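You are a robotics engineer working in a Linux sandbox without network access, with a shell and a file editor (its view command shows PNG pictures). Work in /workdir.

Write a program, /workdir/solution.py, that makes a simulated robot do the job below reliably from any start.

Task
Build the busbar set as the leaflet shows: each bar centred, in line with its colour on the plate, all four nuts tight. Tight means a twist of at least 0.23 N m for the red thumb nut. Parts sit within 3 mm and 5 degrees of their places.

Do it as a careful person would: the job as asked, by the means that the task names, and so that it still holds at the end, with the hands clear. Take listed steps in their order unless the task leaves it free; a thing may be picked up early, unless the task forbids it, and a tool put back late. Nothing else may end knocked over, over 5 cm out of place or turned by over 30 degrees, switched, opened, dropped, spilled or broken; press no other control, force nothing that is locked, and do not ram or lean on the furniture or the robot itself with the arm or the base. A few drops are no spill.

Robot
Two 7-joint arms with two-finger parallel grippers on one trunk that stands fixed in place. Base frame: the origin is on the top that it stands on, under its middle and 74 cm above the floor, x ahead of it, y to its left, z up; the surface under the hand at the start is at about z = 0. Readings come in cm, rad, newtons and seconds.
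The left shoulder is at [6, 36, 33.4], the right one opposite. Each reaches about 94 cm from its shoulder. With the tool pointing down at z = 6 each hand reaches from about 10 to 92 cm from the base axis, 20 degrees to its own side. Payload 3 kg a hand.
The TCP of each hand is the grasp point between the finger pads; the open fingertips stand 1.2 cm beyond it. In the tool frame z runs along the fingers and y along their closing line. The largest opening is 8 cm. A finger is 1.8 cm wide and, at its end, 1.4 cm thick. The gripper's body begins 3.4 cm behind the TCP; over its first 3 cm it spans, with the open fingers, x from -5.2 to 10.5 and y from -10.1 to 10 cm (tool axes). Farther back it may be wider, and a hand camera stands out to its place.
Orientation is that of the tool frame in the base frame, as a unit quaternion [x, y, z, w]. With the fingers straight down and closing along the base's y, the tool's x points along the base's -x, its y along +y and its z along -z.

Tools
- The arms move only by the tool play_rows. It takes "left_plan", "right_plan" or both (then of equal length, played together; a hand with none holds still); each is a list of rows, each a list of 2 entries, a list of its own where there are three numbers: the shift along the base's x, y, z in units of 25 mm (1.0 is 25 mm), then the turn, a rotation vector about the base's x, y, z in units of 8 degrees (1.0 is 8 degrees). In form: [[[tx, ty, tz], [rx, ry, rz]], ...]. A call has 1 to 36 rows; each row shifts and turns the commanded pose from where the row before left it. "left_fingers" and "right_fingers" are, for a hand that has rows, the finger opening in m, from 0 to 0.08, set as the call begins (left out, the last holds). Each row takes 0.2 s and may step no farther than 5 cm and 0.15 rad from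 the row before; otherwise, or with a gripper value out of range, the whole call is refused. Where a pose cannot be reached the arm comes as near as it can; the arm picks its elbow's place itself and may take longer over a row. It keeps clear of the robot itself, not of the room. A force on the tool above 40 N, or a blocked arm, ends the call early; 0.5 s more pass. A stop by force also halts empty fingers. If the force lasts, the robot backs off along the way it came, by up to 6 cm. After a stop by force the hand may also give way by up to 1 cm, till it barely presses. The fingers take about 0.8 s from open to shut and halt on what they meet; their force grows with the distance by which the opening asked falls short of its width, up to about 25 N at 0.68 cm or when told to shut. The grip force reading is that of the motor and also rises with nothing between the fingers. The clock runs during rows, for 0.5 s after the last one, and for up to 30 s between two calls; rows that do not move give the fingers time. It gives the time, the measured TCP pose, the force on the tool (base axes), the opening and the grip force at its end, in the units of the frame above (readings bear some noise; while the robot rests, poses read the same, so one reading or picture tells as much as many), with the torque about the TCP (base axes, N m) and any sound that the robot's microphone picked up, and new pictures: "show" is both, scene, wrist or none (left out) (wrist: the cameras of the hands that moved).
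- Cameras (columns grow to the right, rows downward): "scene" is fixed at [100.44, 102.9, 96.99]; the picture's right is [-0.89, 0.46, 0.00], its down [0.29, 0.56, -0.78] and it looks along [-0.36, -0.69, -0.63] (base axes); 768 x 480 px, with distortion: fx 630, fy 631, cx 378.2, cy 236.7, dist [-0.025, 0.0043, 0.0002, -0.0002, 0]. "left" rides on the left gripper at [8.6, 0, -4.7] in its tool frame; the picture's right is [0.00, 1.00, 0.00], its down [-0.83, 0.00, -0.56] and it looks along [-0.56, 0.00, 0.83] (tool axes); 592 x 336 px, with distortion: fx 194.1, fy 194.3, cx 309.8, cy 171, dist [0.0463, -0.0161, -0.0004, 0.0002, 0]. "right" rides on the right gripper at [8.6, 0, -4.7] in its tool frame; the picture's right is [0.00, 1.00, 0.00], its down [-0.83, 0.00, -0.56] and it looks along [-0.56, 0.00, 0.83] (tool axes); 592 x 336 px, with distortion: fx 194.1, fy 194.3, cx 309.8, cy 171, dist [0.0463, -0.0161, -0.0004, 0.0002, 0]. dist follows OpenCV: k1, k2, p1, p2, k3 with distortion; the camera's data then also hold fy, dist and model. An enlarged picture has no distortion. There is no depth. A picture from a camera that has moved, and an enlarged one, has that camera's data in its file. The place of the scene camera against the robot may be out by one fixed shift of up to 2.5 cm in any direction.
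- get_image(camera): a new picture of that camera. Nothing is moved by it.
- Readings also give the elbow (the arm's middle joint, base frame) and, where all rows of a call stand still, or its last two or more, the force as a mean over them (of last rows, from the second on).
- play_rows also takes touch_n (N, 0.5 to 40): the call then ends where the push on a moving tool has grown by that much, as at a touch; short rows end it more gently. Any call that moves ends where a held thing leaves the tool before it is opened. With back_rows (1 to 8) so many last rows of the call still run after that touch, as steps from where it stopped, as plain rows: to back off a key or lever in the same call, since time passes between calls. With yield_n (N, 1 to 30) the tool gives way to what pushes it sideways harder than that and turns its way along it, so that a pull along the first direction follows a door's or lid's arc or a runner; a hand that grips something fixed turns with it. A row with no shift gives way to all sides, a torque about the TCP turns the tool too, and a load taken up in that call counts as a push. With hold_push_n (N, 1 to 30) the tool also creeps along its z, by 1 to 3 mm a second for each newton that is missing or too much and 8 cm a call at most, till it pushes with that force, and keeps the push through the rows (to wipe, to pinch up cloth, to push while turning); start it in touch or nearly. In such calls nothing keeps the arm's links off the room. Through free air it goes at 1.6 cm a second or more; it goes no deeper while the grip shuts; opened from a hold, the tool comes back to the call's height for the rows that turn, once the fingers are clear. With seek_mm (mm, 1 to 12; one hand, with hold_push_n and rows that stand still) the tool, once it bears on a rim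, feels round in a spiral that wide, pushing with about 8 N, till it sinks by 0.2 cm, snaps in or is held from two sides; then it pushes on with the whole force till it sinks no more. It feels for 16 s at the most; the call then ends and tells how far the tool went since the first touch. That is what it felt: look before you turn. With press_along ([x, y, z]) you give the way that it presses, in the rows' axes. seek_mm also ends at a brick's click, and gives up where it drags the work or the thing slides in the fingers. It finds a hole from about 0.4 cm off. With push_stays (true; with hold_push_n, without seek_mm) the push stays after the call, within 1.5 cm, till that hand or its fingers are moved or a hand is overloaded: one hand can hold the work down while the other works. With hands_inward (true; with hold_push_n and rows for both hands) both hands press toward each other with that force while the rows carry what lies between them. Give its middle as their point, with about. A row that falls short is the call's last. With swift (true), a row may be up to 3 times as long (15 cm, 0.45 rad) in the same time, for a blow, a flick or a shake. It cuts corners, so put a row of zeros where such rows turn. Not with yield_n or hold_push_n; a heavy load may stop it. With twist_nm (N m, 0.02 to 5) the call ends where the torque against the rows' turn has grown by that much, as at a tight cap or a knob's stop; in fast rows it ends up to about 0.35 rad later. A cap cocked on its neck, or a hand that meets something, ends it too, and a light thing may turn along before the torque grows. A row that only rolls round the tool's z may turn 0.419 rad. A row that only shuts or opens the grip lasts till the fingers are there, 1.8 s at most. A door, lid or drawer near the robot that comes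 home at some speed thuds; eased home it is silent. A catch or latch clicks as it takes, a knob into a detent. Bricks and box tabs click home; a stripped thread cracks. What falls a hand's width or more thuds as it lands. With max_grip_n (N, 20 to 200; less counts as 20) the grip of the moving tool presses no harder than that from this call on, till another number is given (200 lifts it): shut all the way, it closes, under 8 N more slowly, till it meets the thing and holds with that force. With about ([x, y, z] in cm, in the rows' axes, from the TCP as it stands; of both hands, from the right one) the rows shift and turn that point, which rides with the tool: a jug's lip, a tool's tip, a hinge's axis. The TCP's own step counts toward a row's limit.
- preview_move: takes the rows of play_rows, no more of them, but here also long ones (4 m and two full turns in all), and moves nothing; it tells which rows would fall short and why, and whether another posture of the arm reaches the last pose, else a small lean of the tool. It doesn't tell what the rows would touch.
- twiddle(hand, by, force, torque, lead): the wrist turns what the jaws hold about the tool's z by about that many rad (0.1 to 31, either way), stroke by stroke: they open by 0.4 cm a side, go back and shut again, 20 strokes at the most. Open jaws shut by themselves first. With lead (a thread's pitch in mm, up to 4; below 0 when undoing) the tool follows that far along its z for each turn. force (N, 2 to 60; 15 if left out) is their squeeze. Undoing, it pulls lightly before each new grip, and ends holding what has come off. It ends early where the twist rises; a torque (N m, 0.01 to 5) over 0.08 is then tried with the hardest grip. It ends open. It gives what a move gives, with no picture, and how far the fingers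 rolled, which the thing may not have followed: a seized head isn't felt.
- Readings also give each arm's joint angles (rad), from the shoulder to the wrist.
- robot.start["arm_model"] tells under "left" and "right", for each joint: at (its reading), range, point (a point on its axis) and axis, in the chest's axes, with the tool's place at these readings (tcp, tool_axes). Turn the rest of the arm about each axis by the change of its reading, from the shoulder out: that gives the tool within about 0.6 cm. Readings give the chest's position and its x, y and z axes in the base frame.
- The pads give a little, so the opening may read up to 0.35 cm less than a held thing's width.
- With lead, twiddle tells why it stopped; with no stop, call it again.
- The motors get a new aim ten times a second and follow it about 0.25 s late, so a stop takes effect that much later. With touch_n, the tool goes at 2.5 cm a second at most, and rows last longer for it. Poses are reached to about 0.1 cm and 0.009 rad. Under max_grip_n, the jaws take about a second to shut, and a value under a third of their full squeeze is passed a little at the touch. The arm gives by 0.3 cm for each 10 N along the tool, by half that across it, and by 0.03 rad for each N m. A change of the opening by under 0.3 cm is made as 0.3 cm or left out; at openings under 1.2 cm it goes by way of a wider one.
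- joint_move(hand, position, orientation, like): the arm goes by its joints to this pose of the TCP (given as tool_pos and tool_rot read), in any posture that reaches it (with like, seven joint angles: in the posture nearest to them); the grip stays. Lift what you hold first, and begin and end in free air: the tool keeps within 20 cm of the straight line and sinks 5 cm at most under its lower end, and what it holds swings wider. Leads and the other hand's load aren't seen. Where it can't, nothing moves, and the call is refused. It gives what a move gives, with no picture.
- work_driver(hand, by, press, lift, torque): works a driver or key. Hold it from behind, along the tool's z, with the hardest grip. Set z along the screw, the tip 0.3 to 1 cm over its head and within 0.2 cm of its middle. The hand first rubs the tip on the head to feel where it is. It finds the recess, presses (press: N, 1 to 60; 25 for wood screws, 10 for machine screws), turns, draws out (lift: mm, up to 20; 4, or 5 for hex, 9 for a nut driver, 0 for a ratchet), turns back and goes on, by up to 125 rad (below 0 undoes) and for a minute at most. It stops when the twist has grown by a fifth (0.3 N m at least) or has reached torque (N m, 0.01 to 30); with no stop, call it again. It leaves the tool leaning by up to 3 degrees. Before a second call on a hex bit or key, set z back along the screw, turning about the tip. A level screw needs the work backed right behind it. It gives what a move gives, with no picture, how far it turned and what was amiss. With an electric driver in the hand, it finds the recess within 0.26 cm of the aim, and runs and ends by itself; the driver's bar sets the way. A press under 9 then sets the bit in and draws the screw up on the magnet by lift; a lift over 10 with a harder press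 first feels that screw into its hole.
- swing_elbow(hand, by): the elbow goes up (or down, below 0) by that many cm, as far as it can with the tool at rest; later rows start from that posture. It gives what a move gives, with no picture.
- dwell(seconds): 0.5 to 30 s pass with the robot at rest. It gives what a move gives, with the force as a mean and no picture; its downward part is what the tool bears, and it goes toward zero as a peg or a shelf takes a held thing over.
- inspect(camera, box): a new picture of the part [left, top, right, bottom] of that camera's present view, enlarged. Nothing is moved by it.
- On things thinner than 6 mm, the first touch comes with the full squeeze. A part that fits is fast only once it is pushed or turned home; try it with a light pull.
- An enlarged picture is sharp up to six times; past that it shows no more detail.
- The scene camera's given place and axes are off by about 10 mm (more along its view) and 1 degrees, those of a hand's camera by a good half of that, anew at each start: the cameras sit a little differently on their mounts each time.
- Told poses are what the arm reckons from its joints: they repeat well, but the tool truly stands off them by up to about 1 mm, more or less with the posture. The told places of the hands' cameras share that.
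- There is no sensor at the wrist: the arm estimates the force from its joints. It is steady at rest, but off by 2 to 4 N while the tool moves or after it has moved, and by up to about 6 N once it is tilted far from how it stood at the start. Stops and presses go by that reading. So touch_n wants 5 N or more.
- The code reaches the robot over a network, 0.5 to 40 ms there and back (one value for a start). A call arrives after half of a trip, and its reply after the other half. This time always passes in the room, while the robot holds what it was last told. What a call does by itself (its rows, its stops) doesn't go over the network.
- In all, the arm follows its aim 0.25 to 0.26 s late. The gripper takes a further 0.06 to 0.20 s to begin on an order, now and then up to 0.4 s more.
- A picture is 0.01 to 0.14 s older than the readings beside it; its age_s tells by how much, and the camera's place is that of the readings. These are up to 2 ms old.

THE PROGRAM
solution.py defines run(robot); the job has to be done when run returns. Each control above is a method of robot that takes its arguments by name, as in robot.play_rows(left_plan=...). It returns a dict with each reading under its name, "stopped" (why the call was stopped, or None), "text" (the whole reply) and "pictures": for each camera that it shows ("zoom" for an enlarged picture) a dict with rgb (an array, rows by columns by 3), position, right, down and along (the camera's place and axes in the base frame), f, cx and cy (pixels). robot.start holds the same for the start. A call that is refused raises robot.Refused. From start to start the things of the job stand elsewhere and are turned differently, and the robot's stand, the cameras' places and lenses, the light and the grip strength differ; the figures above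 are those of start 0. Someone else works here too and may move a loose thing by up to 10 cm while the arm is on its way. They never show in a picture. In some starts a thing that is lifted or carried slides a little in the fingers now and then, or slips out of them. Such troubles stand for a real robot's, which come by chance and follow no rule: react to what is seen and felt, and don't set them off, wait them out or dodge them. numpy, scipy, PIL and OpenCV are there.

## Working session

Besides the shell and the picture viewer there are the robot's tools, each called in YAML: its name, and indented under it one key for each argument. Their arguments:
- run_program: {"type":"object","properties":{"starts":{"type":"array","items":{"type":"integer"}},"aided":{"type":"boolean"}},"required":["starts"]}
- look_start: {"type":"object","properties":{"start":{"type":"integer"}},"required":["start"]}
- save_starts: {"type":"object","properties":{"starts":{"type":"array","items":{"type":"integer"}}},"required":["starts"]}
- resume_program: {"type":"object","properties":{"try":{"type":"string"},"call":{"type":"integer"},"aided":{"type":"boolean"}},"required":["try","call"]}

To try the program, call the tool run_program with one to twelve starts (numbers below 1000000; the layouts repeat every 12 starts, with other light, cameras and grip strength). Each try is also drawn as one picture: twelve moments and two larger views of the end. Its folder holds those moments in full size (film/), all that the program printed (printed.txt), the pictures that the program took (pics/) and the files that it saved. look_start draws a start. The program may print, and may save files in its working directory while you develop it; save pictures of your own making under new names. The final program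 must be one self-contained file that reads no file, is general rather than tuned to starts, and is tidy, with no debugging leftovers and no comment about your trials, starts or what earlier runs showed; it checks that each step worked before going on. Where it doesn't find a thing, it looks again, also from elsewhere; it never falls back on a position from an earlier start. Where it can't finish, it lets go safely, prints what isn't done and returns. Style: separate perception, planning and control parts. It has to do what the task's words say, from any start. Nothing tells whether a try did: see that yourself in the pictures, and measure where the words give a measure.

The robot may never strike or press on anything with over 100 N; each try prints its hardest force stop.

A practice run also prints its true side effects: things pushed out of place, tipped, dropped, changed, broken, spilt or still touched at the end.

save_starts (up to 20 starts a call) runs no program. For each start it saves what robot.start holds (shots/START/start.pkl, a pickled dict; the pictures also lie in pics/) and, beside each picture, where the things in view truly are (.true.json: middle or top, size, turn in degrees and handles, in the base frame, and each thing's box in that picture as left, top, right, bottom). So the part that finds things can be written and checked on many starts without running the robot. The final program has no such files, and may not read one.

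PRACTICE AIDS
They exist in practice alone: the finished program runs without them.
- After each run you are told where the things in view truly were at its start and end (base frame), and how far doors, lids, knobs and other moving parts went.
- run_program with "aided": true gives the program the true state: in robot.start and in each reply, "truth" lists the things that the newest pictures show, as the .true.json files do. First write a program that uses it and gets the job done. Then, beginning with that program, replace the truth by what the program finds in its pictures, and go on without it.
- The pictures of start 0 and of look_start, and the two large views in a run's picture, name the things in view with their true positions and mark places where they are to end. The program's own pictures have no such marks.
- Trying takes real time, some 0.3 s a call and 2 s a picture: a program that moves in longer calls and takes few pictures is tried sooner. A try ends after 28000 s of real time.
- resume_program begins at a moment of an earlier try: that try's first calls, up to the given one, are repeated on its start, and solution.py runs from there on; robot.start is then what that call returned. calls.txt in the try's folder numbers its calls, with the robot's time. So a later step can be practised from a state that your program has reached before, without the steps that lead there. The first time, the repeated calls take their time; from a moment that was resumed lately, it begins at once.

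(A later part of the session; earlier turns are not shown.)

```bash
cd /workdir && cat src/b_perception.py
```

```text
# ======================================================================================
# Perception
# ======================================================================================

# What a fit gave: the pose, the share of the visible edges that the picture bears out, the share of
# the coloured faces that have their colour, how much of the part was in view, and the pose's error.
Fit = namedtuple("Fit", "pose quality colour seen error")

DIRECTIONS = 8


def ramp(value, zero, one):
    return np.clip((value - zero) / (one - zero), 0, 1)


class View:
    """A picture without distortion, with the place of its camera."""

    def __init__(self, picture, mount, balance, blockers=()):
        axes = np.array([picture[k] for k in ("right", "down", "along")], float).T
        self.told = frame(picture["position"], Rotation.from_matrix(axes).as_matrix())
        self.camera = self.told @ mount
        self.focal, self.centre = picture["f"], np.array([picture["cx"], picture["cy"]])
        self.image = cv2.GaussianBlur((picture["rgb"] * balance).astype(np.float32), (0, 0), 0.8)
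        self.size = np.array(self.image.shape[1::-1])
        self.blockers = list(blockers)
        self.slopes = [cv2.Sobel(self.image, cv2.CV_32F, *d, scale=0.125) for d in ((1, 0), (0, 1))]
        self.noise = max(0.7, float(np.percentile(np.linalg.norm(self.slopes[0][::2, ::2], axis=2), 40)))
        self.cache = {}

    @property
    def eye(self):
        return self.camera[:3, 3]

    def project(self, points):
        """Pixels and depths of points of the base frame."""
        local = carry(inverse(self.camera), points)
        depth = np.maximum(local[..., 2], 1e-3)
        return self.centre + self.focal * local[..., :2] / depth[..., None], depth

    def contains(self, pixels, border=3):
        return ((pixels > border) & (pixels < self.size - 1 - border)).all(-1)

    def sample(self, pixels, image=None):
        pixels = pixels.astype(np.float32)
        return cv2.remap(self.image if image is None else image, pixels[..., 0], pixels[..., 1],
                         cv2.INTER_LINEAR)

    def colour_map(self, name):
        """For each pixel, from 0 to about 1, how well it has the named colour."""
        if "hsv" not in self.cache:
            self.cache["hsv"] = cv2.split(cv2.cvtColor(self.image / 255, cv2.COLOR_RGB2HSV))
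        hue, saturation, value = self.cache["hsv"]

        def tint(middle, width, least):
            return ramp(np.abs(wrap(hue - middle)), 1.6 * width, width) * ramp(saturation, 0.6 * least, least) \
                * ramp(value, 0.08, 0.16)

        def grey():
            """The clamps' bluish grey counts for more than that of the plate."""
            blueness = (self.image[..., 2] - self.image[..., 0]) / (self.image[..., 2] + self.image[..., 0] + 1)
            return np.maximum(ramp(saturation, 0.16, 0.08), tint(225, 45, 0.01) * ramp(saturation, 0.4, 0.3)) \
                * ramp(value, 0.12, 0.2) * (0.7 + ramp(blueness, 0.01, 0.04) * ramp(blueness, 0.1, 0.07))

        makers = {
            "red": lambda: tint(2, 11, 0.35),
            "brown": lambda: tint(12, 8, 0.3),
            "copper": lambda: tint(22, 6, 0.45),
            "yellow": lambda: tint(52, 11, 0.55),
            "green": lambda: tint(100, 27, 0.22),
            "blue": lambda: tint(222, 25, 0.42),
            "black": lambda: ramp(value / np.percentile(value, 65), 0.55, 0.4) * ramp(saturation, 0.55, 0.35),
            "grey": grey,
            "mark": lambda: np.max([self.colour_map(c) for c in BAR_COLOURS], axis=0),
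        }
        if name not in self.cache:
            self.cache[name] = makers[name]().astype(np.float32)
        return self.cache[name]

    def edge_maps(self, radius):
        """For each direction of an edge's normal, from 0 to 1, how clear an edge lies within the radius."""
        if radius not in self.cache:
            if radius:
                kernel = np.ones((2 * radius + 1,) * 2, np.uint8)
                maps = [cv2.blur(cv2.dilate(m, kernel), kernel.shape) for m in self.edge_maps(0)]
            else:
                angles = np.arange(DIRECTIONS) * np.pi / DIRECTIONS
                across = [np.linalg.norm(float(np.cos(a)) * self.slopes[0] + float(np.sin(a)) * self.slopes[1], axis=2)
                          for a in angles]
                clear = [np.maximum(across[k] - across[k - DIRECTIONS // 2] - self.noise, 0)
                         for k in range(DIRECTIONS)]
                maps = [c / (c + 5 * self.noise) for c in clear]
            self.cache[radius] = np.array(maps, np.float32)
        return self.cache[radius]

    def edges_of(self, shape, p, blockers):
        """The shape's visible edge points (in its own frame), their normals in the picture, their
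        weights, and the share of its outline that they make up."""
        points, directions, weights = shape.outline(carry(inverse(p), self.eye))
        world = carry(p, points)
        pixels, depth = self.project(world)
        along = self.project(carry(p, points + 0.01 * directions))[0] - pixels
        keep = self.contains(pixels) & (depth > 1) & ~hidden(world, self.eye, self.blockers + list(blockers))
        keep &= np.linalg.norm(along, axis=1) > 0.15 * 0.01 * self.focal / depth
        normals = unit(along[keep])[:, ::-1] * (-1, 1)
        return points[keep], normals, weights[keep], weights[keep].sum() / max(weights.sum(), 1e-9)

    def swatches_of(self, shape, p, blockers):
        names, points = shape.swatches(carry(inverse(p), self.eye))
        world = carry(p, points)
        keep = self.contains(self.project(world)[0]) & ~hidden(world, self.eye, self.blockers + list(blockers))
        return names[keep], points[keep]

    def colour_share(self, names, world):
        pixels = np.round(self.project(world)[0]).astype(int).clip(0, self.size - 1)
        return float(np.mean([self.colour_map(n)[v, u] for n, (u, v) in zip(names, pixels)] or [0]))

    def nearest_edges(self, pixels, normals, reach):
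        """How far along each normal the picture's edge lies, and whether there is one within reach."""
        steps = np.arange(-int(2 * reach.max()) - 3, int(2 * reach.max()) + 4) / 2
        line = pixels[:, None] + steps[None, :, None] * normals[:, None]
        sideways = 1.3 * normals[:, None, ::-1] * (-1, 1)
        profile = sum(self.sample(line + k * sideways) for k in (-1, 0, 1)) / 3
        slope = np.linalg.norm(profile[:, 2:] - profile[:, :-2], axis=2)
        before, here, after = slope[:, :-2], slope[:, 1:-1], slope[:, 2:]
        offset = steps[2:-2] + 0.25 * (before - after) / np.minimum(before - 2 * here + after, -1e-6)
        peak = (here > before) & (here >= after) & (here > 1.8 * self.noise) & (np.abs(offset) <= reach[:, None])
        merit = np.where(peak, here / (1 + (1.5 * offset / reach[:, None]) ** 2), 0)
        rows, best = np.arange(len(pixels)), merit.argmax(1)
        return np.where(merit[rows, best] > 0, offset[rows, best], 0), merit[rows, best] > 0


def search(view, shape, p, span, step, blockers=(), about=(0, 0, 0)):
    """The pose on a grid round p (span and step: twists about a point of the part) that fits best."""
    points, normals, weights, _ = view.edges_of(shape, p, blockers)
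    if len(points) < 12:
        return p
    thin = slice(None, None, len(points) // 260 + 1)
    points, normals, weights = points[thin], normals[thin], weights[thin]
    names, spots = (part[::2] for part in view.swatches_of(shape, p, blockers))
    colours = sorted(set(names))
    layer = np.r_[np.round(np.arctan2(normals[:, 1], normals[:, 0]) / np.pi * DIRECTIONS) % DIRECTIONS,
                  [DIRECTIONS + colours.index(n) for n in names]].astype(int)
    weights = np.r_[weights / weights.sum(), np.full(len(spots), 0.3 / max(len(spots), 1))]
    points = np.vstack([points, spots]) - about
    pivot = p @ pose(about)
    depth = np.median(view.project(carry(pivot, points))[1])
    moving = span > 0
    for _ in range(2):
        ranges = [np.arange(-round(s / d), round(s / d) + 1) * d if s else [0.0] for s, d in zip(span, step)]
        grid = np.array(list(itertools.product(*ranges)))
        radius = int(np.clip(round(0.45 * step[:3][moving[:3]].max() * view.focal / depth), 0, 6))
        maps = np.concatenate([view.edge_maps(radius)] + [view.colour_map(c)[None] for c in colours])
        scores = []
        for moves in np.array_split(grid, len(grid) // 300 + 1):
            moved = points @ Rotation.from_rotvec(moves[:, 3:]).as_matrix().transpose(0, 2, 1) + moves[:, None, :3]
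            pixels = np.round(view.project(carry(pivot, moved))[0]).clip(-1, view.size).astype(int)
            inside = pixels.clip(0, view.size - 1)
            values = np.where((inside == pixels).all(-1), maps[layer, inside[..., 1], inside[..., 0]], 0.2)
            scores.extend(values @ weights)
        pivot = pivot @ twist(grid[np.argmax(scores)])
        span, step = np.where(moving, step, 0), step / 3
    return pivot @ inverse(pose(about))


def refine(views, shape, p, doubt, blockers=(), prior=None, reaches=(3.5, 2.5, 2.0, 2.0)):
    """Fits the shape's edges to those of the pictures. doubt: how far it may be from the prior pose."""
    prior = p if prior is None else prior
    for reach in reaches:
        found, seen = [], []
        for view in views:
            points, normals, weights, share = view.edges_of(shape, p, blockers)
            seen.append(share)
            if len(points) < 8:
                continue
            pixels, depth = view.project(carry(p, points))
            grain = np.hypot(1, 0.02 * view.focal / depth)
            offset, hit = view.nearest_edges(pixels, normals, reach * grain)
            found.append((view, points, normals, weights, pixels + offset[:, None] * normals, hit, grain))
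        if not found:
            return Fit(p, 0.0, 0.0, 0.0, doubt)
        for _ in range(3):
            information = np.diag(doubt ** -2.0)
            pull = -untwist(inverse(prior) @ p) / doubt ** 2
            agreed = total = 0.0
            for view, points, normals, weights, targets, hit, grain in found:
                pixels, depth = view.project(carry(p, points))
                miss = ((pixels - targets) * normals).sum(1) / grain
                slope = np.c_[view.focal * normals, -((pixels - view.centre) * normals).sum(1)]
                slope = slope / (depth * grain)[:, None] @ view.camera[:3, :3].T @ p[:3, :3]
                jacobian = np.c_[slope, np.cross(points, slope)]
                trust = hit * weights / (1 + (miss / (0.25 * reach)) ** 2)
                information += jacobian.T @ (trust[:, None] * jacobian)
                pull -= jacobian.T @ (trust * miss)
                agreed += weights @ (hit & (np.abs(miss) < 0.9))
                total += weights.sum()
            p = p @ twist(np.linalg.solve(information, pull))
    colour = max(view.colour_share(names, carry(p, spots))
                 for view in views for names, spots in [view.swatches_of(shape, p, blockers)])
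    return Fit(p, agreed / total, colour, float(np.median(seen)), np.sqrt(np.diag(np.linalg.inv(information))))


def coloured_places(view, shape, rest, middle, radius, count):
    """Poses, best first, at which the colours of a shape that lies like `rest` show from above."""
    boxes = [(name, rest @ box.pose, np.abs(rest[:3, :3]) @ box.half) for name, box in shape.paint]
    height = np.median([p[2, 3] + half[2] for _, p, half in boxes])
    extent = max(np.linalg.norm(np.abs(p[:2, 3]) + half[:2]) for _, p, half in boxes) + 1.5
    cell = 0.4 if shape is JIG else 0.25
    half_kernel, half_map = round(extent / cell), round((radius + extent) / cell)
    cells = np.stack(np.meshgrid(*[np.arange(-half_map, half_map + 1) * cell] * 2), -1)
    pixels = view.project(np.dstack([cells + middle[:2], np.full(cells.shape[:2], height)]))[0]
    maps = {name: view.sample(pixels.clip(-9, 2000), view.colour_map(name)) for name, _, _ in boxes}
    crop = slice(half_map - half_kernel, half_map + half_kernel + 1)
    best, best_yaw = np.zeros(cells.shape[:2], np.float32), np.zeros(cells.shape[:2])
    for yaw in np.arange(0, 180, 5.0) if shape is not NUT else (0.0,):
        local = cells[crop, crop] @ pose(yaw=yaw)[:2, :2]
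        score = 0
        for name, image in maps.items():
            outside = np.min([(np.abs(local - p[:2, 3]) - half[:2]).max(-1) for n, p, half in boxes if n == name], 0)
            inner, band = ramp(outside, cell, -cell / 2), (outside > 0.4) & (outside < 1.4)
            kernel = inner / inner.sum() - 0.6 * band / band.sum()
            score = score + cv2.filter2D(image, -1, kernel.astype(np.float32), borderType=cv2.BORDER_CONSTANT)
        score = score / len(maps)
        best_yaw[score > best] = yaw
        best = np.maximum(best, score)
    best[np.linalg.norm(cells, axis=-1) > radius] = 0
    places = []
    while len(places) < count and best.max() > 0.15:
        at = np.unravel_index(best.argmax(), best.shape)
        places.append(pose(np.r_[cells[at] + middle[:2], 0], best_yaw[at]) @ rest)
        local = np.abs((cells - cells[at]) @ pose(yaw=best_yaw[at])[:2, :2])
        best[(local[..., 0] < max(2.2, 0.5 * extent)) & (local[..., 1] < 2.2)] = 0
    return places


def level_twist(p, shift, turn):
    """A range or doubt for a part that lies flat, whichever of its axes is up: a shift in the plane
    and a turn about the vertical."""
    up = np.round(np.abs(p[2, :3]))
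    return spread(shift * (1 - up), turn * up)


def fit_lying(view, shape, p, span, blockers=()):
    """Fits a part that lies on a level surface within `span` cm of the pose p."""
    turn = 0 if shape is NUT and abs(p[2, 2]) > 0.5 else min(6.0, 4 * span)
    p = search(view, shape, p, level_twist(p, span, turn), spread([span / 8] * 3, [max(turn, 1) / 3] * 3), blockers)
    return refine([view], shape, p, spread([0.1] * 3, [0.3] * 3) + level_twist(p, 3, 3 * turn), blockers)


def fit_seated(view, shape, seat, blockers):
    """Fits a part that should lie in its seat, but may have stuck above it."""
    down = fit_lying(view, shape, seat, 0.8, blockers)
    stuck = search(view, shape, raised(down.pose, 0.6), spread((0.8, 0.2, 0.4), (0, 4, 0)),
                   spread([0.2] * 3, [1] * 3), blockers)
    stuck = refine([view], shape, stuck, spread((1, 1, 0.2), (0.3, 2, 2)), blockers)
    return stuck if stuck.quality > down.quality + 0.05 and stuck.pose[2, 3] > seat[2, 3] + 0.3 else down


def end_shift(view, shape, seat, side):
    """How far along its x one end of a thin part's top face lies from where its seat has it."""
    steps = side * np.arange(-1.3, 1.3, 0.02)
    spots = [[shape.size * (side / 2, across, 1) + step * X for across in (-0.15, 0, 0.15)] for step in steps]
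    profile = view.sample(view.project(carry(seat, spots))[0]).mean(1)
    change = np.linalg.norm(profile[4:] - profile[:-4], axis=1)
    first = np.argmax(change > 0.3 * change.max())
    return steps[2 + first + change[first:first + 8].argmax()]


def fit_slotted(view, ends, shape, seat, blockers):
    """Fits a thin part that should stand in the slots of its seat, by close pictures of its two ends.
    One that has stuck above them looks too long."""
    shifts = [end_shift(end, shape, seat, side) for end, side in zip(ends, (-1, 1))]
    fit = refine([view], shape, seat @ pose(np.mean(shifts) * X), spread((0.003, 0.08, 0.1), [0.3] * 3), blockers)
    DEBUG('   ends', np.round(shifts, 2), round(fit.quality, 2), round(fit.colour, 2))
    return fit if -0.35 < shifts[1] - shifts[0] < 0.17 else fit._replace(quality=0.0)


def fit_held(view, shape, tool, hold):
    """Fits a part between the fingers. The pads fix three of its freedoms; in the others it may have slid,
    which takes clearer evidence for a part that is small or seen edge-on."""
    def in_part(shifts, degrees):
        axes = np.round(np.abs(hold[:3, :3]))
        return spread(axes @ shifts, axes @ degrees)

    p, small = tool @ inverse(hold), shape is NUT
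    span = in_part((0.6, 0, 0.75), (0, 0, 0)) if small else in_part((1.5, 0, 1.05), (0, 16, 0))
    slid = search(view, shape, p, span, spread([0.15] * 3, [2] * 3), about=hold[:3, 3])
    slid = refine([view], shape, slid, in_part((0.3, 0.07, 0.15), (0.5, 5 if small else 1, 0.5)))
    stayed = refine([view], shape, p, in_part((0.04, 0.07, 0.05), (0.5, 0.3, 0.5)))
    margin = 0.15 if shape.thin else 0.1 if small else 0.05
    return slid if slid.quality > stayed.quality + margin else stayed


def merit(fit):
    return fit.quality * min(1.0, fit.colour / 0.7) * min(1.0, fit.seen / 0.6)


def locate(view, shape, rest, middle, radius, blockers=(), count=6):
    """Fits, best first, of the parts of this shape that lie like `rest` within the radius."""
    fits = [fit_lying(view, shape, p, 1.0 if shape is NUT else 2.4, blockers)
            for p in coloured_places(view, shape, rest, np.asarray(middle, float), radius, count)]
    return distinct(shape, fits)


def pose_scores(views, shape, poses, blur):
    """How well the pictures' edges and colours bear out each of many poses."""
    edges = shape.edges[::len(shape.edges) // 110 + 1]
    grid = np.array(list(itertools.product(np.linspace(-0.9, 0.9, 12 // len(shape.paint)), (-0.7, 0.7), (-0.7, 0.7))))
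    scores = np.zeros(len(poses))
    for view in views:
        local = (inverse(view.camera) @ poses).astype(np.float32)
        axes, origin = local[:, :3, :3].transpose(0, 2, 1), local[:, None, :3, 3]

        def read(maps, layer, points):
            pixels = np.round(view.centre + view.focal * points[..., :2] / np.maximum(points[..., 2:], 1)).astype(int)
            inside = pixels.clip(0, view.size - 1)
            return np.where((inside == pixels).all(-1), maps[layer, inside[..., 1], inside[..., 0]], 0.25)

        points, along = edges[:, :3] @ axes + origin, edges[:, 3:6] @ axes
        slope = along[..., :2] * points[..., 2:] - points[..., :2] * along[..., 2:]
        layer = np.round(np.arctan2(slope[..., 0], -slope[..., 1]) / np.pi * DIRECTIONS).astype(int) % DIRECTIONS
        facing = np.minimum(*[(edges[:, k:k + 3] @ axes * points).sum(-1) for k in (6, 9)]) < 0
        weights = edges[:, 12] * facing + 1e-3
        scores += (read(view.edge_maps(blur), layer, points) * weights).sum(1) / weights.sum(1)
        scores += 0.6 * np.mean([read(view.colour_map(name)[None], 0, carry(box.pose, grid * box.half) @ axes + origin)
                                 for name, box in shape.paint], axis=(0, 2))
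    return scores


def locate_fallen(views, shape, middle, radius, blockers, taken):
    """Fits, best first, of the parts of this shape within the radius, however they lie.

    taken: the poses of such parts that are known and to be left out.
    """
    centre, guesses = shape.middle, []
    for view, (roll, level) in itertools.product(views, ((0, 1), (90 * (shape is not SHROUD), 2), (0, 6))):
        for p in coloured_places(view, shape, raised(shape.rolled(roll), level), middle, radius, 6):
            ray = (p @ centre)[:3, 3] - view.eye
            line = np.array([frame(view.eye + ray * (height - view.eye[2]) / ray[2], (pose(yaw=yaw) @ p)[:3, :3])
                             for height in np.arange(0.3, 9, 0.5)
                             for yaw in (range(0, 180, 20) if shape is NUT else (0,))])
            guesses.append(line[pose_scores(views, shape, line @ inverse(centre), 3).argmax()])
    chance = np.random.default_rng(0)
    for count, tries, scale, blur in [(54, 80, 1.0, 3)] * 3 + [(16, 100, 0.5, 2)] * 4 + [(10, 100, 0.2, 1)] * 4:
        doubt = scale * spread((0.3 + shape.size[0] / 25, 0.4, 0.4), (22, *[60 / shape.size[0]] * 2))
        ranked = []
        for p in guesses[:count]:
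            steps = chance.normal(size=(tries, 6)) * doubt * (chance.random((tries, 6)) < 0.6)
            moves = np.tile(np.eye(4), (tries + 1, 1, 1))
            moves[1:, :3, 3], moves[1:, :3, :3] = steps[:, :3], Rotation.from_rotvec(steps[:, 3:]).as_matrix()
            scores = pose_scores(views, shape, p @ moves @ inverse(centre), blur)
            ranked.append((scores.max(), p @ moves[scores.argmax()]))
        guesses = []
        for _, p in sorted(ranked, key=lambda entry: -entry[0]):
            if sum(gap(p, other)[0] < 1 for other in guesses) < 3 \
                    and all(gap(p, known @ centre)[0] > 0.8 + 0.4 * shape.size[1] for known in taken):
                guesses.append(p)
    fits = distinct(shape, [fit_any_way(views, shape, p @ inverse(centre), blockers) for p in guesses])
    return sorted(fits, reverse=True, key=lambda fit: merit(fit) + 0.2 * fit.seen
                  - 0.2 * (clearance(placed_boxes(shape.solids, fit.pose), blockers) < -0.25))


def fit_any_way(views, shape, p, blockers):
    """Fits a part near the pose p: as one that lies level if that does as well, else as one that leans."""
    up = np.abs(p[2, :3]).argmax()
    turn = np.cross(p[:3, up] * np.sign(p[2, up]), Z)
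    level = frame((p @ shape.middle)[:3, 3], Rotation.from_rotvec(turn).as_matrix() @ p[:3, :3]) @ inverse(shape.middle)
    starts = [(p, spread([0.5] * 3, [8] * 3), 0.0)]
    if np.linalg.norm(turn) < 0.35:
        starts += [(raised(level, dz), spread([0.5] * 3, [0.2] * 3) + level_twist(level, 0, 8), 0.03)
                   for dz in (-0.25, 0, 0.25)]
    fits = []
    for start, doubt, favour in starts:
        fit = refine(views, shape, start, doubt, blockers)
        roll = true_roll(views, shape, fit.pose, blockers)
        if roll:
            fit = refine(views, shape, fit.pose @ shape.rolled(roll), spread([0.3] * 3, [0.5] * 3), blockers)
        fits.append((fit.quality + favour, fit))
    return max(fits, key=lambda entry: entry[0])[1]


def slot_contrast(view, shape, p, blockers):
    """How much a picture shows of a beam's slots where the pose p has them."""
    slots = np.reshape(shape.slots, (-1, 6))
    points = carry(p, slots[:, :3])
    pixels = view.project(points + np.multiply.outer((-0.7, 0, 0.7), p[:3, 0])[:, None])[0]
    facing = (unit(view.eye - points) * (slots[:, 3:] @ p[:3, :3].T)).sum(1)
    seen = (facing > 0.2) & view.contains(pixels[1]) & ~hidden(points, view.eye, view.blockers + list(blockers))
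    before, inside, after = view.sample(pixels).mean(-1)
    contrast = np.minimum(abs(inside - before), abs(inside - after)) - abs(before - after) - view.noise
    return np.tanh(contrast / (5 * view.noise))[seen].sum()


def boss_contrast(view, shape, p, blockers):
    """How much a picture shows of a nut's boss where the pose p has it."""
    points, normals, _, _ = view.edges_of(BOSS, p, blockers)
    if len(points) == 0:
        return 0.0
    across = view.project(carry(p, points))[0][:, None] + np.arange(-4, 5)[:, None] * normals[:, None]
    slope = np.linalg.norm(np.diff(view.sample(across), axis=1), axis=2)
    return (np.tanh((slope.max(1) - np.median(slope, 1)) / (3 * view.noise)) - 0.65).sum()


def true_roll(views, shape, p, blockers):
    """By how much a part that fills the pose p is rolled against it, as its slots or its boss tell."""
    rolls, contrast = ((0, 180), boss_contrast) if shape is NUT else ((0, 90, 180, 270), slot_contrast)
    return max(rolls if shape.slots or shape is NUT else (), default=0,
               key=lambda roll: sum(contrast(view, shape, p @ shape.rolled(roll), blockers) + 2 * (roll == 0)
                                    for view in views))


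def distinct(shape, fits):
    """The fits, best first, without those that overlap a better one."""
    kept = []
    for fit in sorted(fits, key=merit, reverse=True):
        body = body_box(shape, fit.pose, 0.6 if shape.thin else -0.3)
        if all(separation(body, body_box(shape, other.pose)) > 0 for other in kept):
            kept.append(fit)
    return kept


def body_box(shape, p, margin=0.0):
    return Box(p @ shape.middle, shape.size / 2 + margin)


def corners(shape, p, margin):
    box = body_box(shape, p, margin)
    return carry(box.pose, np.array(list(itertools.product((-1, 1), repeat=3))) * box.half)


def find_jig(view, middle):
    """The jig in a picture of a camera that is not yet calibrated; its plain patches are towards -y."""
    doubt = spread((2, 2, 1), (2, 2, 10))
    fits = []
    for p in coloured_places(view, JIG, pose(PLATE_HEIGHT * Z), np.asarray(middle, float), 25, 3):
        p = search(view, JIG, p, spread((2, 2, 0.9), (0, 0, 4)), spread((0.4, 0.4, 0.45), (1, 1, 2)))
        fits += [refine([view], JIG, p @ pose(yaw=yaw), doubt, reaches=(5, 4, 3, 2, 2)) for yaw in (0, 180)]
    return max(fits, key=merit, default=None)


def find_leaflet(view, jig):
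    """The leaflet, which stands behind the jig."""
    p = search(view, LEAFLET, jig @ pose((-18, 0, -PLATE_HEIGHT), 90), spread((16, 7, 0), (0, 0, 16)),
               spread((0.7, 0.7, 0.7), (2, 2, 2)))
    return refine([view], LEAFLET, p, spread((2, 2, 0.2), (1, 0.3, 5)))


def plate_balance(view, jig):
    """Gains for the three channels that make the jig's plate grey."""
    spots = [(x, y, 0) for x in np.linspace(-8, 8, 9) for y in (-11.5, -2.5, 0, 2.5, 11.5)]
    pixels = view.project(carry(jig, spots))[0]
    colours = view.sample(pixels[view.contains(pixels)][None])[0]
    colours = colours[np.argsort(colours.sum(1))[:max(5, len(colours) * 2 // 3)]]
    return 1 / np.median(colours / colours.mean(1, keepdims=True), axis=0)


def lane_colours(view, jig):
    """The colours of the plate's patches, lane by lane."""
    offsets = np.array([(x, y, 0) for x in (-0.6, 0, 0.6) for y in (-0.4, 0, 0.4)])
    share = {(colour, x): view.colour_share([colour] * len(offsets), carry(jig, offsets + (x, PATCH_Y, 0)))
             for colour in BAR_COLOURS for x in LANES}
    return max(itertools.permutations(BAR_COLOURS), key=lambda order: sum(share[k] for k in zip(order, LANES)))


def rib_angle(view, nut):
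    """How far a nut's ribs are turned against the x axis of its pose, within the pitch of the ribs."""
    angles, radii = np.meshgrid(np.radians(np.arange(0, 360, 1.5)), np.linspace(1.3, 1.62, 12))
    rim = np.dstack([radii * np.cos(angles), radii * np.sin(angles), np.full(radii.shape, NUT.size[2])])
    reach = view.sample(view.project(carry(nut, rim))[0], view.colour_map("red"))
    return np.degrees(np.angle((reach * np.exp(1j * RIBS * angles)).sum())) / RIBS


def solve_mount(sightings, jig):
    """The camera's true place against its told one, and the jig's pose.

    sightings: pairs of the camera's told pose and the jig's pose in the camera's frame.
    """
    def unpack(x):
        return twist(x[:6]), pose((x[6], x[7], PLATE_HEIGHT), x[8], x[9], x[10])

    def misses(x):
        mount, where = unpack(x)
        each = [untwist(inverse(where) @ told @ mount @ seen) / spread([0.03] * 3, [0.1] * 3)
                for told, seen in sightings]
        return np.concatenate(each + [x[:6] / spread([0.6] * 3, [1.0] * 3), x[9:] / 0.1])

    solved = least_squares(misses, np.r_[np.zeros(6), jig[:2, 3], heading(jig), 0, 0], loss="soft_l1")
    return (*unpack(solved.x), float(np.sqrt(np.mean(solved.fun ** 2))))
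```

```bash
cd /workdir && cat src/c_control.py src/d_planning.py
```

```text
# ======================================================================================
# Control
# ======================================================================================

FLIP = pose(pitch=180)              # turns an upright frame into the tool's, and back
SHOULDER_X, SHOULDER_Y = 6.0, 36.0
EMPTY = 0.08                        # shut fingers that hold nothing read less than this
STILL = [[0, 0, 0], [0, 0, 0]]

# Close to its own foot an arm needs its hand tucked in under the wrist, one way round or the other.
# For each posture: the tool's heading against the arm when the last joint is in the middle of its range,
# and the place (distance from the shoulder's axis, height) and joints at which the arm changes over.
Posture = namedtuple("Posture", "middle radius height joints")
PLAIN = Posture(-45, 36, 15, [-0.28, -0.19, 0.0, 2.85, 0.0, 0.48, -0.79])
TUCKED = [Posture(87, 27, 12, [-1.26, 0.22, 1.12, 2.61, 2.7, -0.47, -1.1]),
          Posture(183, 27, 12, [0.71, 0.22, -1.12, 2.61, -2.7, -0.47, -0.47])]
CHANGE_AZIMUTH = 16


def downward(xyz, yaw, tilt=0.0):
    """A tool pose with the fingers down; a tilt turns its camera towards the vertical."""
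    return pose(xyz, yaw) @ FLIP @ pose(pitch=tilt)


class Chain:
    """Where an arm's joint angles put its tool."""

    def __init__(self, start, side):
        model = start["arm_model"][side]
        chest = frame(start["chest position"], Rotation.from_matrix(np.transpose(start["chest axes"])).as_matrix())
        self.rest = np.array(model["at"])
        self.points, self.axes = carry(chest, model["point"]), unit(np.array(model["axis"])) @ chest[:3, :3].T
        self.tool = chest @ frame(model["tcp"], Rotation.from_matrix(np.transpose(model["tool_axes"])).as_matrix())

    def tool_at(self, joints):
        result = np.eye(4)
        turns = Rotation.from_rotvec(self.axes * (joints - self.rest)[:, None]).as_matrix()
        for point, turn in zip(self.points, turns):
            result = result @ frame(point - turn @ point, turn)
        return result @ self.tool


class Arm:
    """One arm with its gripper and its camera."""

    def __init__(self, robot, side):
        self.robot, self.side = robot, side
        self.sign = 1 if side == "left" else -1
        self.mount, self.balance = np.eye(4), np.ones(3)
        self.camera_places, self.posture, self.chain = [], PLAIN, Chain(robot.start, side)
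        lens = robot.start["pictures"][side]
        self.lens = lens["f"], np.array([lens["cx"], lens["cy"]]), lens.get("dist", (0, 0))
        self.picture_size = np.array(lens["rgb"].shape[1::-1])
        self.take(robot.start)

    def take(self, reply):
        """Takes over the readings of a reply; true if the call ran to its end."""
        self.reply = reply
        self.pose = frame(reply[self.side + "_tool_pos"],
                          Rotation.from_quat(reply[self.side + "_tool_rot"]).as_matrix())
        self.opening = reply[self.side + "_grip_width"]
        self.force = np.array(reply[self.side + "_wrist_force"])
        self.torque = reply[self.side + "_wrist_torque"][2]
        self.joints = reply[self.side + "_joint angles"]
        self.pictured = False
        return not reply["stopped"]

    def polar(self, p):
        """A pose's distance from the shoulder's axis, and its azimuth."""
        x, y = p[:2, 3] - (SHOULDER_X, self.sign * SHOULDER_Y)
        return np.hypot(x, y), np.degrees(np.arctan2(y, x))

    def winding(self, p, posture):
        """How far a tool pose turns the last joint from the middle of its range."""
        return wrap(heading(p @ FLIP) - self.polar(p)[1] - self.sign * posture.middle)

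    def posture_for(self, p):
        if self.polar(p)[0] > (31.5 if self.posture is PLAIN else 32.5):
            return PLAIN
        return min(TUCKED, key=lambda posture: abs(self.winding(p, posture)) - 30 * (posture is self.posture))

    def gate(self, posture):
        """The pose at which the arm takes up a posture, or leaves it."""
        shoulder = pose((SHOULDER_X, self.sign * SHOULDER_Y, 0), self.sign * CHANGE_AZIMUTH)
        return shoulder @ downward((posture.radius, 0, posture.height), self.sign * posture.middle)

    def reach(self, tool, joints):
        try:
            return self.take(self.robot.joint_move(
                hand=self.side, position=tool[:3, 3].tolist(), like=[float(angle) for angle in joints],
                orientation=Rotation.from_matrix(tool[:3, :3]).as_quat().tolist()))
        except self.robot.Refused:
            return False

    def change_posture(self, posture, steps=6):
        """Goes over to the posture in steps, each of which tilts a held part only a little."""
        for joints in np.linspace(self.joints, posture.joints, steps + 1)[1:]:
            holding = self.opening > EMPTY
            if not self.reach(self.chain.tool_at(joints), joints) and holding == (self.opening > EMPTY):
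                break
        self.posture = min([PLAIN] + TUCKED, key=lambda p: abs(p.joints[4] - self.joints[4]))
        return self.posture is posture

    def is_wound(self):
        """Whether the elbow has wandered from its place over the line from shoulder to hand."""
        return self.posture is PLAIN and max(abs(self.joints[2]), abs(self.joints[4])) > 0.8

    def unwind(self):
        joints = list(self.joints)
        joints[0], joints[2], joints[4] = -self.sign * float(np.radians(self.polar(self.pose)[1])), 0.0, 0.0
        return self.reach(self.pose, joints)

    def rows_through(self, targets, step, turn_step=8.0):
        """Rows that lead through the poses, turning the way round that the wrist allows."""
        path = [self.pose]
        wound = self.sign * (np.degrees(self.joints[6]) + 45)
        wound += wrap(self.winding(self.pose, self.posture) - wound)
        for target in targets:
            start = path[-1]
            spin = self.winding(target, self.posture) - wound + self.polar(target)[1] - self.polar(start)[1]
            if abs(wrap(spin)) < 10:
                spin = wrap(spin)
            wound += spin - self.polar(target)[1] + self.polar(start)[1]
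            lean = Rotation.from_matrix((pose(yaw=-spin) @ target)[:3, :3] @ start[:3, :3].T).as_rotvec()
            shift = target[:3, 3] - start[:3, 3]
            count = int(np.ceil(max(np.linalg.norm(shift) / step,
                                    np.linalg.norm(spin * Z + np.degrees(lean)) / turn_step, 1e-6)))
            shares = np.r_[np.arange(0.5, count), count] / count if step > 1 and count > 1 \
                else np.arange(1, count + 1) / count
            path += [frame(start[:3, 3] + t * shift, pose(yaw=spin * t)[:3, :3]
                           @ Rotation.from_rotvec(lean * t).as_matrix() @ start[:3, :3]) for t in shares]
        # The robot rounds each row, so every row makes up for what those before it left out.
        rows, place, axes = [], self.pose[:3, 3], self.pose[:3, :3]
        for p in path[1:]:
            shift = np.round(p[:3, 3] - place, 2)
            turn = np.round(Rotation.from_matrix(p[:3, :3] @ axes.T).as_rotvec(), 3)
            place, axes = place + shift, Rotation.from_rotvec(turn).as_matrix() @ axes
            rows.append([(shift / 2.5).tolist(), (np.degrees(turn) / 8).tolist()])
        return rows

    def play(self, rows, opening=None, **options):
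        if opening is not None:
            options[self.side + "_fingers"] = float(np.clip(opening, 0, 8)) / 100
        for first in range(0, len(rows), 36):
            if not self.take(self.robot.play_rows(**{self.side + "_plan": rows[first:first + 36]}, **options)):
                return False
        return True

    def move(self, *targets, step=4.0, opening=None):
        """Goes through the poses and comes to rest; true if nothing stopped it."""
        return self.play(self.rows_through(targets, step) + [STILL], opening)

    def feel(self, target, force=8.0, step=0.5):
        """Goes slowly to the pose; false if it touched something on the way."""
        return self.play(self.rows_through([target], step) + [STILL], touch_n=force)

    def rise(self, height, step=2.0):
        return height <= 0 or self.move(raised(self.pose, height), step=step)

    def withdraw(self, distance):
        return self.move(backed(self.pose, distance), step=1.0 + distance / 10)

    def lower(self, level, force=7.0, step=0.3):
        """Goes straight down to this height; false if it touched something on the way."""
        return self.feel(raised(self.pose, level - self.pose[2, 3]), force, step)

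    def seek(self, width):
        """Presses lightly and feels round till the held part sinks."""
        self.play([STILL] * 3, hold_push_n=8, seek_mm=10 * width)

    def drag(self, shift):
        """Presses lightly on what lies under the fingertips and draws it along."""
        self.play([STILL] * 3 + self.rows_through([pose(shift) @ self.pose], 0.3) + [STILL], hold_push_n=8)

    def screw(self, angle):
        """Turns a free-running nut down by this angle at most; returns how far the fingers rolled."""
        self.take(self.robot.twiddle(hand=self.side, by=float(np.clip(np.radians(angle), 0.1, 31)), force=15,
                                     torque=0.08, lead=10 * THREAD_PITCH))
        return np.degrees(self.reply.get("fingers rolled", 0.0))

    def roll(self, angle):
        """Turns the hand clockwise about the vertical; returns the torque against that."""
        count = int(np.ceil(abs(angle) / 8))
        self.play([[[0, 0, 0], [0, 0, -angle / 8 / count]]] * count)
        return self.torque

    def is_at(self, p):
        distance, angle = gap(self.pose, p)
        return distance < 0.4 and angle < 2.0

    def set_fingers(self, opening):
        return self.play([STILL], opening)

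    def fingers(self, margin=0.1):
        return placed_boxes(finger_boxes(self.opening), self.pose, margin)

    def box_around(self, points):
        """The part of the camera's picture that shows these points."""
        focal, centre, dist = self.lens
        local = carry(inverse(self.pose @ self.camera_place() @ self.mount), points)
        flat = (local[:, :2] / np.maximum(local[:, 2:], 0.5)).clip(-1.7, 1.7)
        square = (flat ** 2).sum(1, keepdims=True).clip(0, 3)
        pixels = centre + focal * flat * (1 + dist[0] * square + dist[1] * square ** 2)
        half = np.clip(np.ptp(pixels, axis=0) / 2 + 8, self.picture_size / 10, self.picture_size / 2)
        middle = np.clip((pixels.min(0) + pixels.max(0)) / 2, half, self.picture_size - half)
        return np.r_[middle - half, middle + half]

    def camera_place(self):
        first = self.camera_places[0]
        return first @ twist(np.mean([untwist(inverse(first) @ p) for p in self.camera_places], axis=0))

    def look(self, points=None):
        """A new picture, enlarged to the points if any are given. The camera's told place is finer
        than the tool's reading, so it also sharpens the tool's pose."""
        box = np.r_[0, 0, self.picture_size] if points is None else self.box_around(points)
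        picture = self.robot.inspect(camera=self.side, box=[int(v) for v in box])["pictures"]["zoom"]
        view = View(picture, self.mount, self.balance)
        if not self.pictured:
            self.camera_places.append(inverse(self.pose) @ view.told)
        self.pose, self.pictured = view.told @ inverse(self.camera_place()), True
        view.blockers = self.fingers()
        return view


# ======================================================================================
# Planning
# ======================================================================================

# A place on the jig: the part's pose there, and the height at which its underside can first catch.
Seat = namedtuple("Seat", "name shape pose entry")
Part = namedtuple("Part", "shape pose merit")
# How an upright part is held: places of the TCP along it, its height, the width between the pads, and how
# much wider the fingers may go in its seat; then the places for a part that has to change hands.
Grip = namedtuple("Grip", "places height width spare outer")
# hold is the tool's pose in the part's frame, lean the roll by which a leaning part rights itself as the
# fingers shut, and room what is left round the hand.
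Grasp = namedtuple("Grasp", "arm part hold opening lean room", defaults=(0.0, 0.0))

GRIPS = {
    SUPPORT: Grip((0, -3.4, 3.4), 2.75, 2.8, 0.7, (-4.2, -5.8)),
    BARRIER: Grip((0, -3, 3, -4.5, 4.5), 4.65, 0.3, 1.0, (-3, -4.5)),
    CLAMP: Grip((-1.7, 1.7, -5.4, 5.4), 2.2, 2.8, 0.8, (-3, -5.4)),
    SHROUD: Grip((0,), 1.9, 1.6, 1.2, (0,)),
    NUT: Grip((0,), 1.55, 2.9, 0.9, (0,)),
    **{bar: Grip((0, -3, 3, -4.5, 4.5), 1.9, 0.5, 1.0, (-3, -4.5)) for bar in BARS.values()},
}
TRANSIT = 16.0          # the height at which an empty hand crosses the table
CARRY = 10.0            # the height of a carried part's underside, clear of all that stands on the jig
SNUG, TIGHT, AMPLE = 0.2, 0.23, 0.55        # torques on a nut, N m
STROKE = 105.0          # how far the hand turns a nut in one grip: a nut that follows ends half a rib off
SWEEP = 14.5            # how far the hand or a carried part stands out from the TCP
PARKS = {"left": downward((45, 48, 30), -45), "right": downward((45, -48, 30), 45)}
MISHAPS = 10            # how often a step is taken up again
MEETING = (55, 0, 22)   # where a part changes hands
COLUMNS = [Part(COLUMN, pose((SHOULDER_X, side * SHOULDER_Y, 0)), 1) for side in (-1, 1)]

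# Poses from which a hand overlooks the table: a first round, and a second one from other sides.
LOOKOUTS = [
    {"left": [downward((60, 10, 21), 0, 22), downward((44, 31, 21), 0, 22)],
     "right": [downward((60, -14, 21), 0, 22), downward((54, -38, 21), 0, 22), downward((38, -46, 21), 0, 22)]},
    {"left": [downward((60, 12, 21), -90, 22), downward((42, 32, 21), -90, 22), downward((50, 5, 24), -150, 15)],
     "right": [downward((60, -10, 21), 90, 22), downward((56, -36, 21), 90, 22), downward((40, -42, 21), 90, 22)]},
]
# Places round which a part is sought that may have fallen over or rolled away.
DISTRICTS = [(61, 0), (43, -3), (58, -30), (36, -38), (59, 26), (38, 28), (55, -52)]


def plan_steps(colours):
    """The seats of each of the leaflet's steps; the nuts go crosswise."""
    sides = (("right", -STUD_Y), ("left", STUD_Y))
    return [[Seat(f"{side} support", SUPPORT, pose((0, y, 0)), STUD_TOP) for side, y in sides],
            [Seat(f"{colour} bar", BARS[colour], pose((x, 0, BAR_SEAT), 90), SUPPORT.size[2])
             for colour, x in zip(colours, LANES)],
            [Seat(f"barrier {k + 1}", BARRIER, pose(((k - 1) * PITCH, 0, BARRIER_SEAT), 90), SUPPORT.size[2])
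             for k in range(3)],
            [Seat(f"{side} clamp", CLAMP, pose((0, y, CLAMP_SEAT)), STUD_TOP) for side, y in sides],
            [Seat("shroud", SHROUD, pose((0, 0, SHROUD_SEAT), 90), STUD_TOP)],
            [Seat(f"nut {k + 1}", NUT, pose((*STUDS[stud], THREAD_TOP)), STUD_TOP)
             for k, stud in enumerate((3, 0, 1, 2))]]


def stock_rest(shape):
    """How a part lies before it is used: upright, on the table or in the rack."""
    return pose(RACK_SEAT * Z) if shape.thin else np.eye(4)


def is_at_rest(part):
    return part.pose[2, 2] > 0.997 and abs(part.pose[2, 3] - stock_rest(part.shape)[2, 3]) < 0.25


def righted(shape, p):
    """The most upright of the poses in which a part looks the same."""
    if p[2, 2] < 0 and shape.thin:
        p = p @ shape.rolled(180)
    return p @ pose(yaw=np.degrees(np.arctan2(p[2, 1], p[2, 0]))) if shape is NUT else p


def centre_of(part):
    return (part.pose @ part.shape.middle)[:3, 3]


def plan_rack(parts):
    """The rack, from the row of bars and barriers that stand in it."""
    thin = [part for part in parts if part.shape.thin]
    rows = [[p.pose for p in thin if abs((inverse(first.pose) @ p.pose)[0, 3]) < 3
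             and abs(wrap(heading(p.pose) - heading(first.pose), 180)) < 4] for first in thin]
    row = max(rows, key=len, default=[])
    across = [(inverse(row[0]) @ p)[1, 3] for p in row]
    return [Part(RACK, raised(row[0] @ pose((min(across) + max(across)) / 2 * Y), -RACK_SEAT), 1)] if row else []


def turns(shape):
    """The turns about its z that leave a part as it was."""
    return [pose(yaw=yaw) for yaw in range(0, 360, 360 // RIBS if shape is NUT else 180)]


def bulk_of(parts):
    return [box for part in parts for box in placed_boxes(part.shape.bulk, part.pose)]


def solids_of(parts):
    return [box for part in parts for box in placed_boxes(part.shape.solids, part.pose)]


def consistent(parts, fixed):
    """The parts without those that would have to lie inside a fixed thing, or inside a surer part."""
    kept = []
    for part in sorted(parts, key=lambda p: (p.merit > 0.7 and p.shape is not NUT, p.merit), reverse=True):
        if clearance(bulk_of([part]), bulk_of(fixed + kept)) > -0.12:
            kept.append(part)
    return kept


def strain(arm, tool):
    """How awkward a tool pose is for an arm: 0 for easy ones, about 1 at its limits."""
    posture, radius = arm.posture_for(tool), arm.polar(tool)[0]
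    winding = abs(arm.winding(tool, posture))
    return (ramp(winding, 95, 160) + winding / 1000 + max(0.0, (radius - 45) / 40) ** 2
            + max(0.0, (23 - radius) / 3) + 0.1 * (posture is not PLAIN))


def tool_of(grasp):
    return grasp.part.pose @ grasp.hold @ pose(roll=grasp.lean)


def roll_of(hold):
    """Which side of the part faces the hand: 0 for its top, else a quarter or half roll."""
    return 90 * round(np.degrees(np.arctan2(hold[1, 2], -hold[2, 2])) / 90)


def is_on_rim(grasp):
    return grasp.part.shape is NUT and abs(roll_of(grasp.hold)) == 90


def grip_width(shape, hold):
    return shape.size[2] if abs(hold[2, 1]) > 0.7 else GRIPS[shape].width


def plan_holds(shape, roll):
    """Holds from one side of a part. From any but its top they leave room for the other hand."""
    grip = GRIPS[shape]
    if roll == 0:
        return [downward((place, 0, grip.height), 0) for place in grip.places]
    thickness = shape.size[1 if roll % 180 else 2]
    height = (shape.size[2] - thickness) / 2 + max(FINGERTIP + 0.05, thickness - 0.9)
    return [shape.rolled(roll) @ downward((place, 0, height), 90 * (shape is NUT)) for place in grip.outer]


def plan_opening(tool, width, obstacles):
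    """The widest opening that leaves the hand room, and that room."""
    def room(opening):
        hand = placed_boxes(hand_boxes(opening), tool)
        return min(0.3, clearance(hand[:4], obstacles), clearance(hand[4:], obstacles + [TABLE]) - 0.4)
    return max(((width + slack, room(width + slack)) for slack in (1.3, 0.9, 0.55)),
               key=lambda option: option[1] + 0.05 * option[0])


def plan_grasp(arms, part, obstacles):
    """The best way to take a part, however it lies."""
    shape, ranked = part.shape, []
    for turn in turns(shape):
        p = part.pose @ turn
        roll = max((0, 90, 180, -90), key=lambda angle: (p @ shape.rolled(angle))[2, 2])
        for hold in plan_holds(shape, roll):
            slant = np.arcsin(np.clip((p @ hold)[2, 1], -0.75, 0.75))
            for lean in {0.0, slant - np.clip(slant, -0.25, 0.25)}:
                tool = p @ hold @ pose(roll=np.degrees(lean))
                width = grip_width(shape, hold) / np.cos(lean) + 2 * FINGERTIP * abs(np.tan(lean))
                opening, room = plan_opening(backed(tool, 0.2 * (roll != 0)), width, obstacles)
                cost = -8 * room + 0.1 * abs(hold[0, 3]) + abs(lean) + tool[2, 2]
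                ranked += [(cost + strain(arm, tool),
                            Grasp(arm, part._replace(pose=p), hold, opening, np.degrees(lean), room)) for arm in arms]
    return min(ranked, key=lambda entry: entry[0])[1]


def plan_handover(giver, shape, hold):
    """The part's pose at the meeting of the hands, and the other hand's hold with the part's ends swapped.

    A long part is taken by its far end, a quarter roll nearer to its top. For a nut that is upside down
    the hands meet face to face, with their fingers crossed.
    """
    if shape is NUT:
        p = pose(MEETING, roll=-90 * giver.sign) @ downward((0, 0, 0), -45 * giver.sign) @ inverse(hold)
        holds = [downward(GRIPS[NUT].height * Z, yaw) for yaw in (0, 180)]
        return p, max(holds, key=lambda other: (p @ pose(yaw=180) @ other)[2, 0])
    roll = roll_of(hold)
    p = min((pose(MEETING, yaw) @ inverse(shape.rolled(roll - 45 * np.sign(roll))) for yaw in (0, 180)),
            key=lambda p: giver.sign * (p @ hold)[1, 2])
    return p, min(plan_holds(shape, 90 * np.sign(roll) - roll), key=lambda other: other[0, 3])


def plan_drag(grasp, obstacles):
    """The shift that frees a part which leaves the fingers no room; None if there is no need or no way."""
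    def gain(shift):
        moved = part._replace(pose=pose(shift) @ part.pose)
        return finger_room(plan_grasp([grasp.arm], moved, obstacles), obstacles) \
            + 3 * min(0.0, clearance(placed_boxes(part.shape.bulk, raised(moved.pose, 0.2)), obstacles))

    part = grasp.part
    if finger_room(grasp, obstacles) > -0.1 or (part.shape.thin and not roll_of(grasp.hold)):
        return None
    best = max((length * pose(yaw=heading(part.pose) + yaw)[:3, 0]
                for length in (2.5, 1.2, 5) for yaw in (90, -90, 0, 180)), key=gain)
    return best if gain(best) > -0.1 else None


def finger_room(grasp, obstacles):
    return min(0.2, clearance(placed_boxes(finger_boxes(grasp.opening), backed(tool_of(grasp), 0.3)), obstacles))


def plan_clearing(arm, shape, hold, tilt, obstacles):
    """The tool's pose with the held part on a free spot of the table."""
    def appeal(tool):
        room = clearance(placed_boxes(hand_boxes(6), tool) + [body_box(shape, tool @ inverse(hold), 1.0)], obstacles)
        return 2 * room - strain(arm, backed(tool, 20)) - 0.1 * tool[0, 3]

    tools = [downward((x, arm.sign * y, 0), -arm.sign * yaw, tilt)
             for x in (54, 58, 62) for y in range(-10, 41, 5) for yaw in (90, 180, 270)]
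    return max((raised(tool, -corners(shape, tool @ inverse(hold), 0)[:, 2].min()) for tool in tools), key=appeal)


def plan_turn(arm, shape, goal, hold, obstacles):
    """Which way round the part best goes to its goal."""
    def cost(turn):
        tool = goal @ turn @ hold
        return strain(arm, tool) - min(clearance(placed_boxes(hand_boxes(0), tool), obstacles), 2.0)
    return min(turns(shape), key=cost)


def plan_route(start, goal, height, leaflet):
    """Poses that lead up to the height, round the front of the leaflet, and down to the goal."""
    route = [raised(p, max(0.0, height - p[2, 3])) for p in (start, goal)]
    distance, angle = gap(*route)
    if leaflet is not None and (distance > 15 or angle > 60):
        front = carry(leaflet, [(side * LEAFLET.size[0] / 2, 5.5, 0) for side in (-1, 1)])[:, 0].max() + SWEEP
        route[1:1] = [pose((front - p[0, 3]) * X) @ p for p in route if p[0, 3] < front]
    route = [start] + route + [goal]
    return [b for a, b in zip(route, route[1:]) if max(gap(a, b)) > 0.001] or [goal]


def overview(arm, tool):
    """The pose from which the hand's camera looks down on what the tool would grasp."""
    posture = arm.posture_for(tool)
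    height, tilt = (TRANSIT, 14) if posture is PLAIN else (posture.height, 0)
    return downward((*tool[:2, 3], height), heading(tool @ FLIP), tilt)


def plan_views(arm, point):
    """Poses in easy reach from which the hand's camera sees a place from three sides."""
    views = []
    for x, y, yaw in ((1, 9, 0), (1, -9, 0), (7, -6, -90)):
        view = downward((max(point[0] + x, 44), np.clip(point[1] + arm.sign * y, -58, 58), 19), arm.sign * yaw, 20)
        radius, azimuth = arm.polar(view)
        views.append(pose(pose(yaw=azimuth)[:3, 0] * min(0.0, 67 - radius)) @ view)
    return views
```

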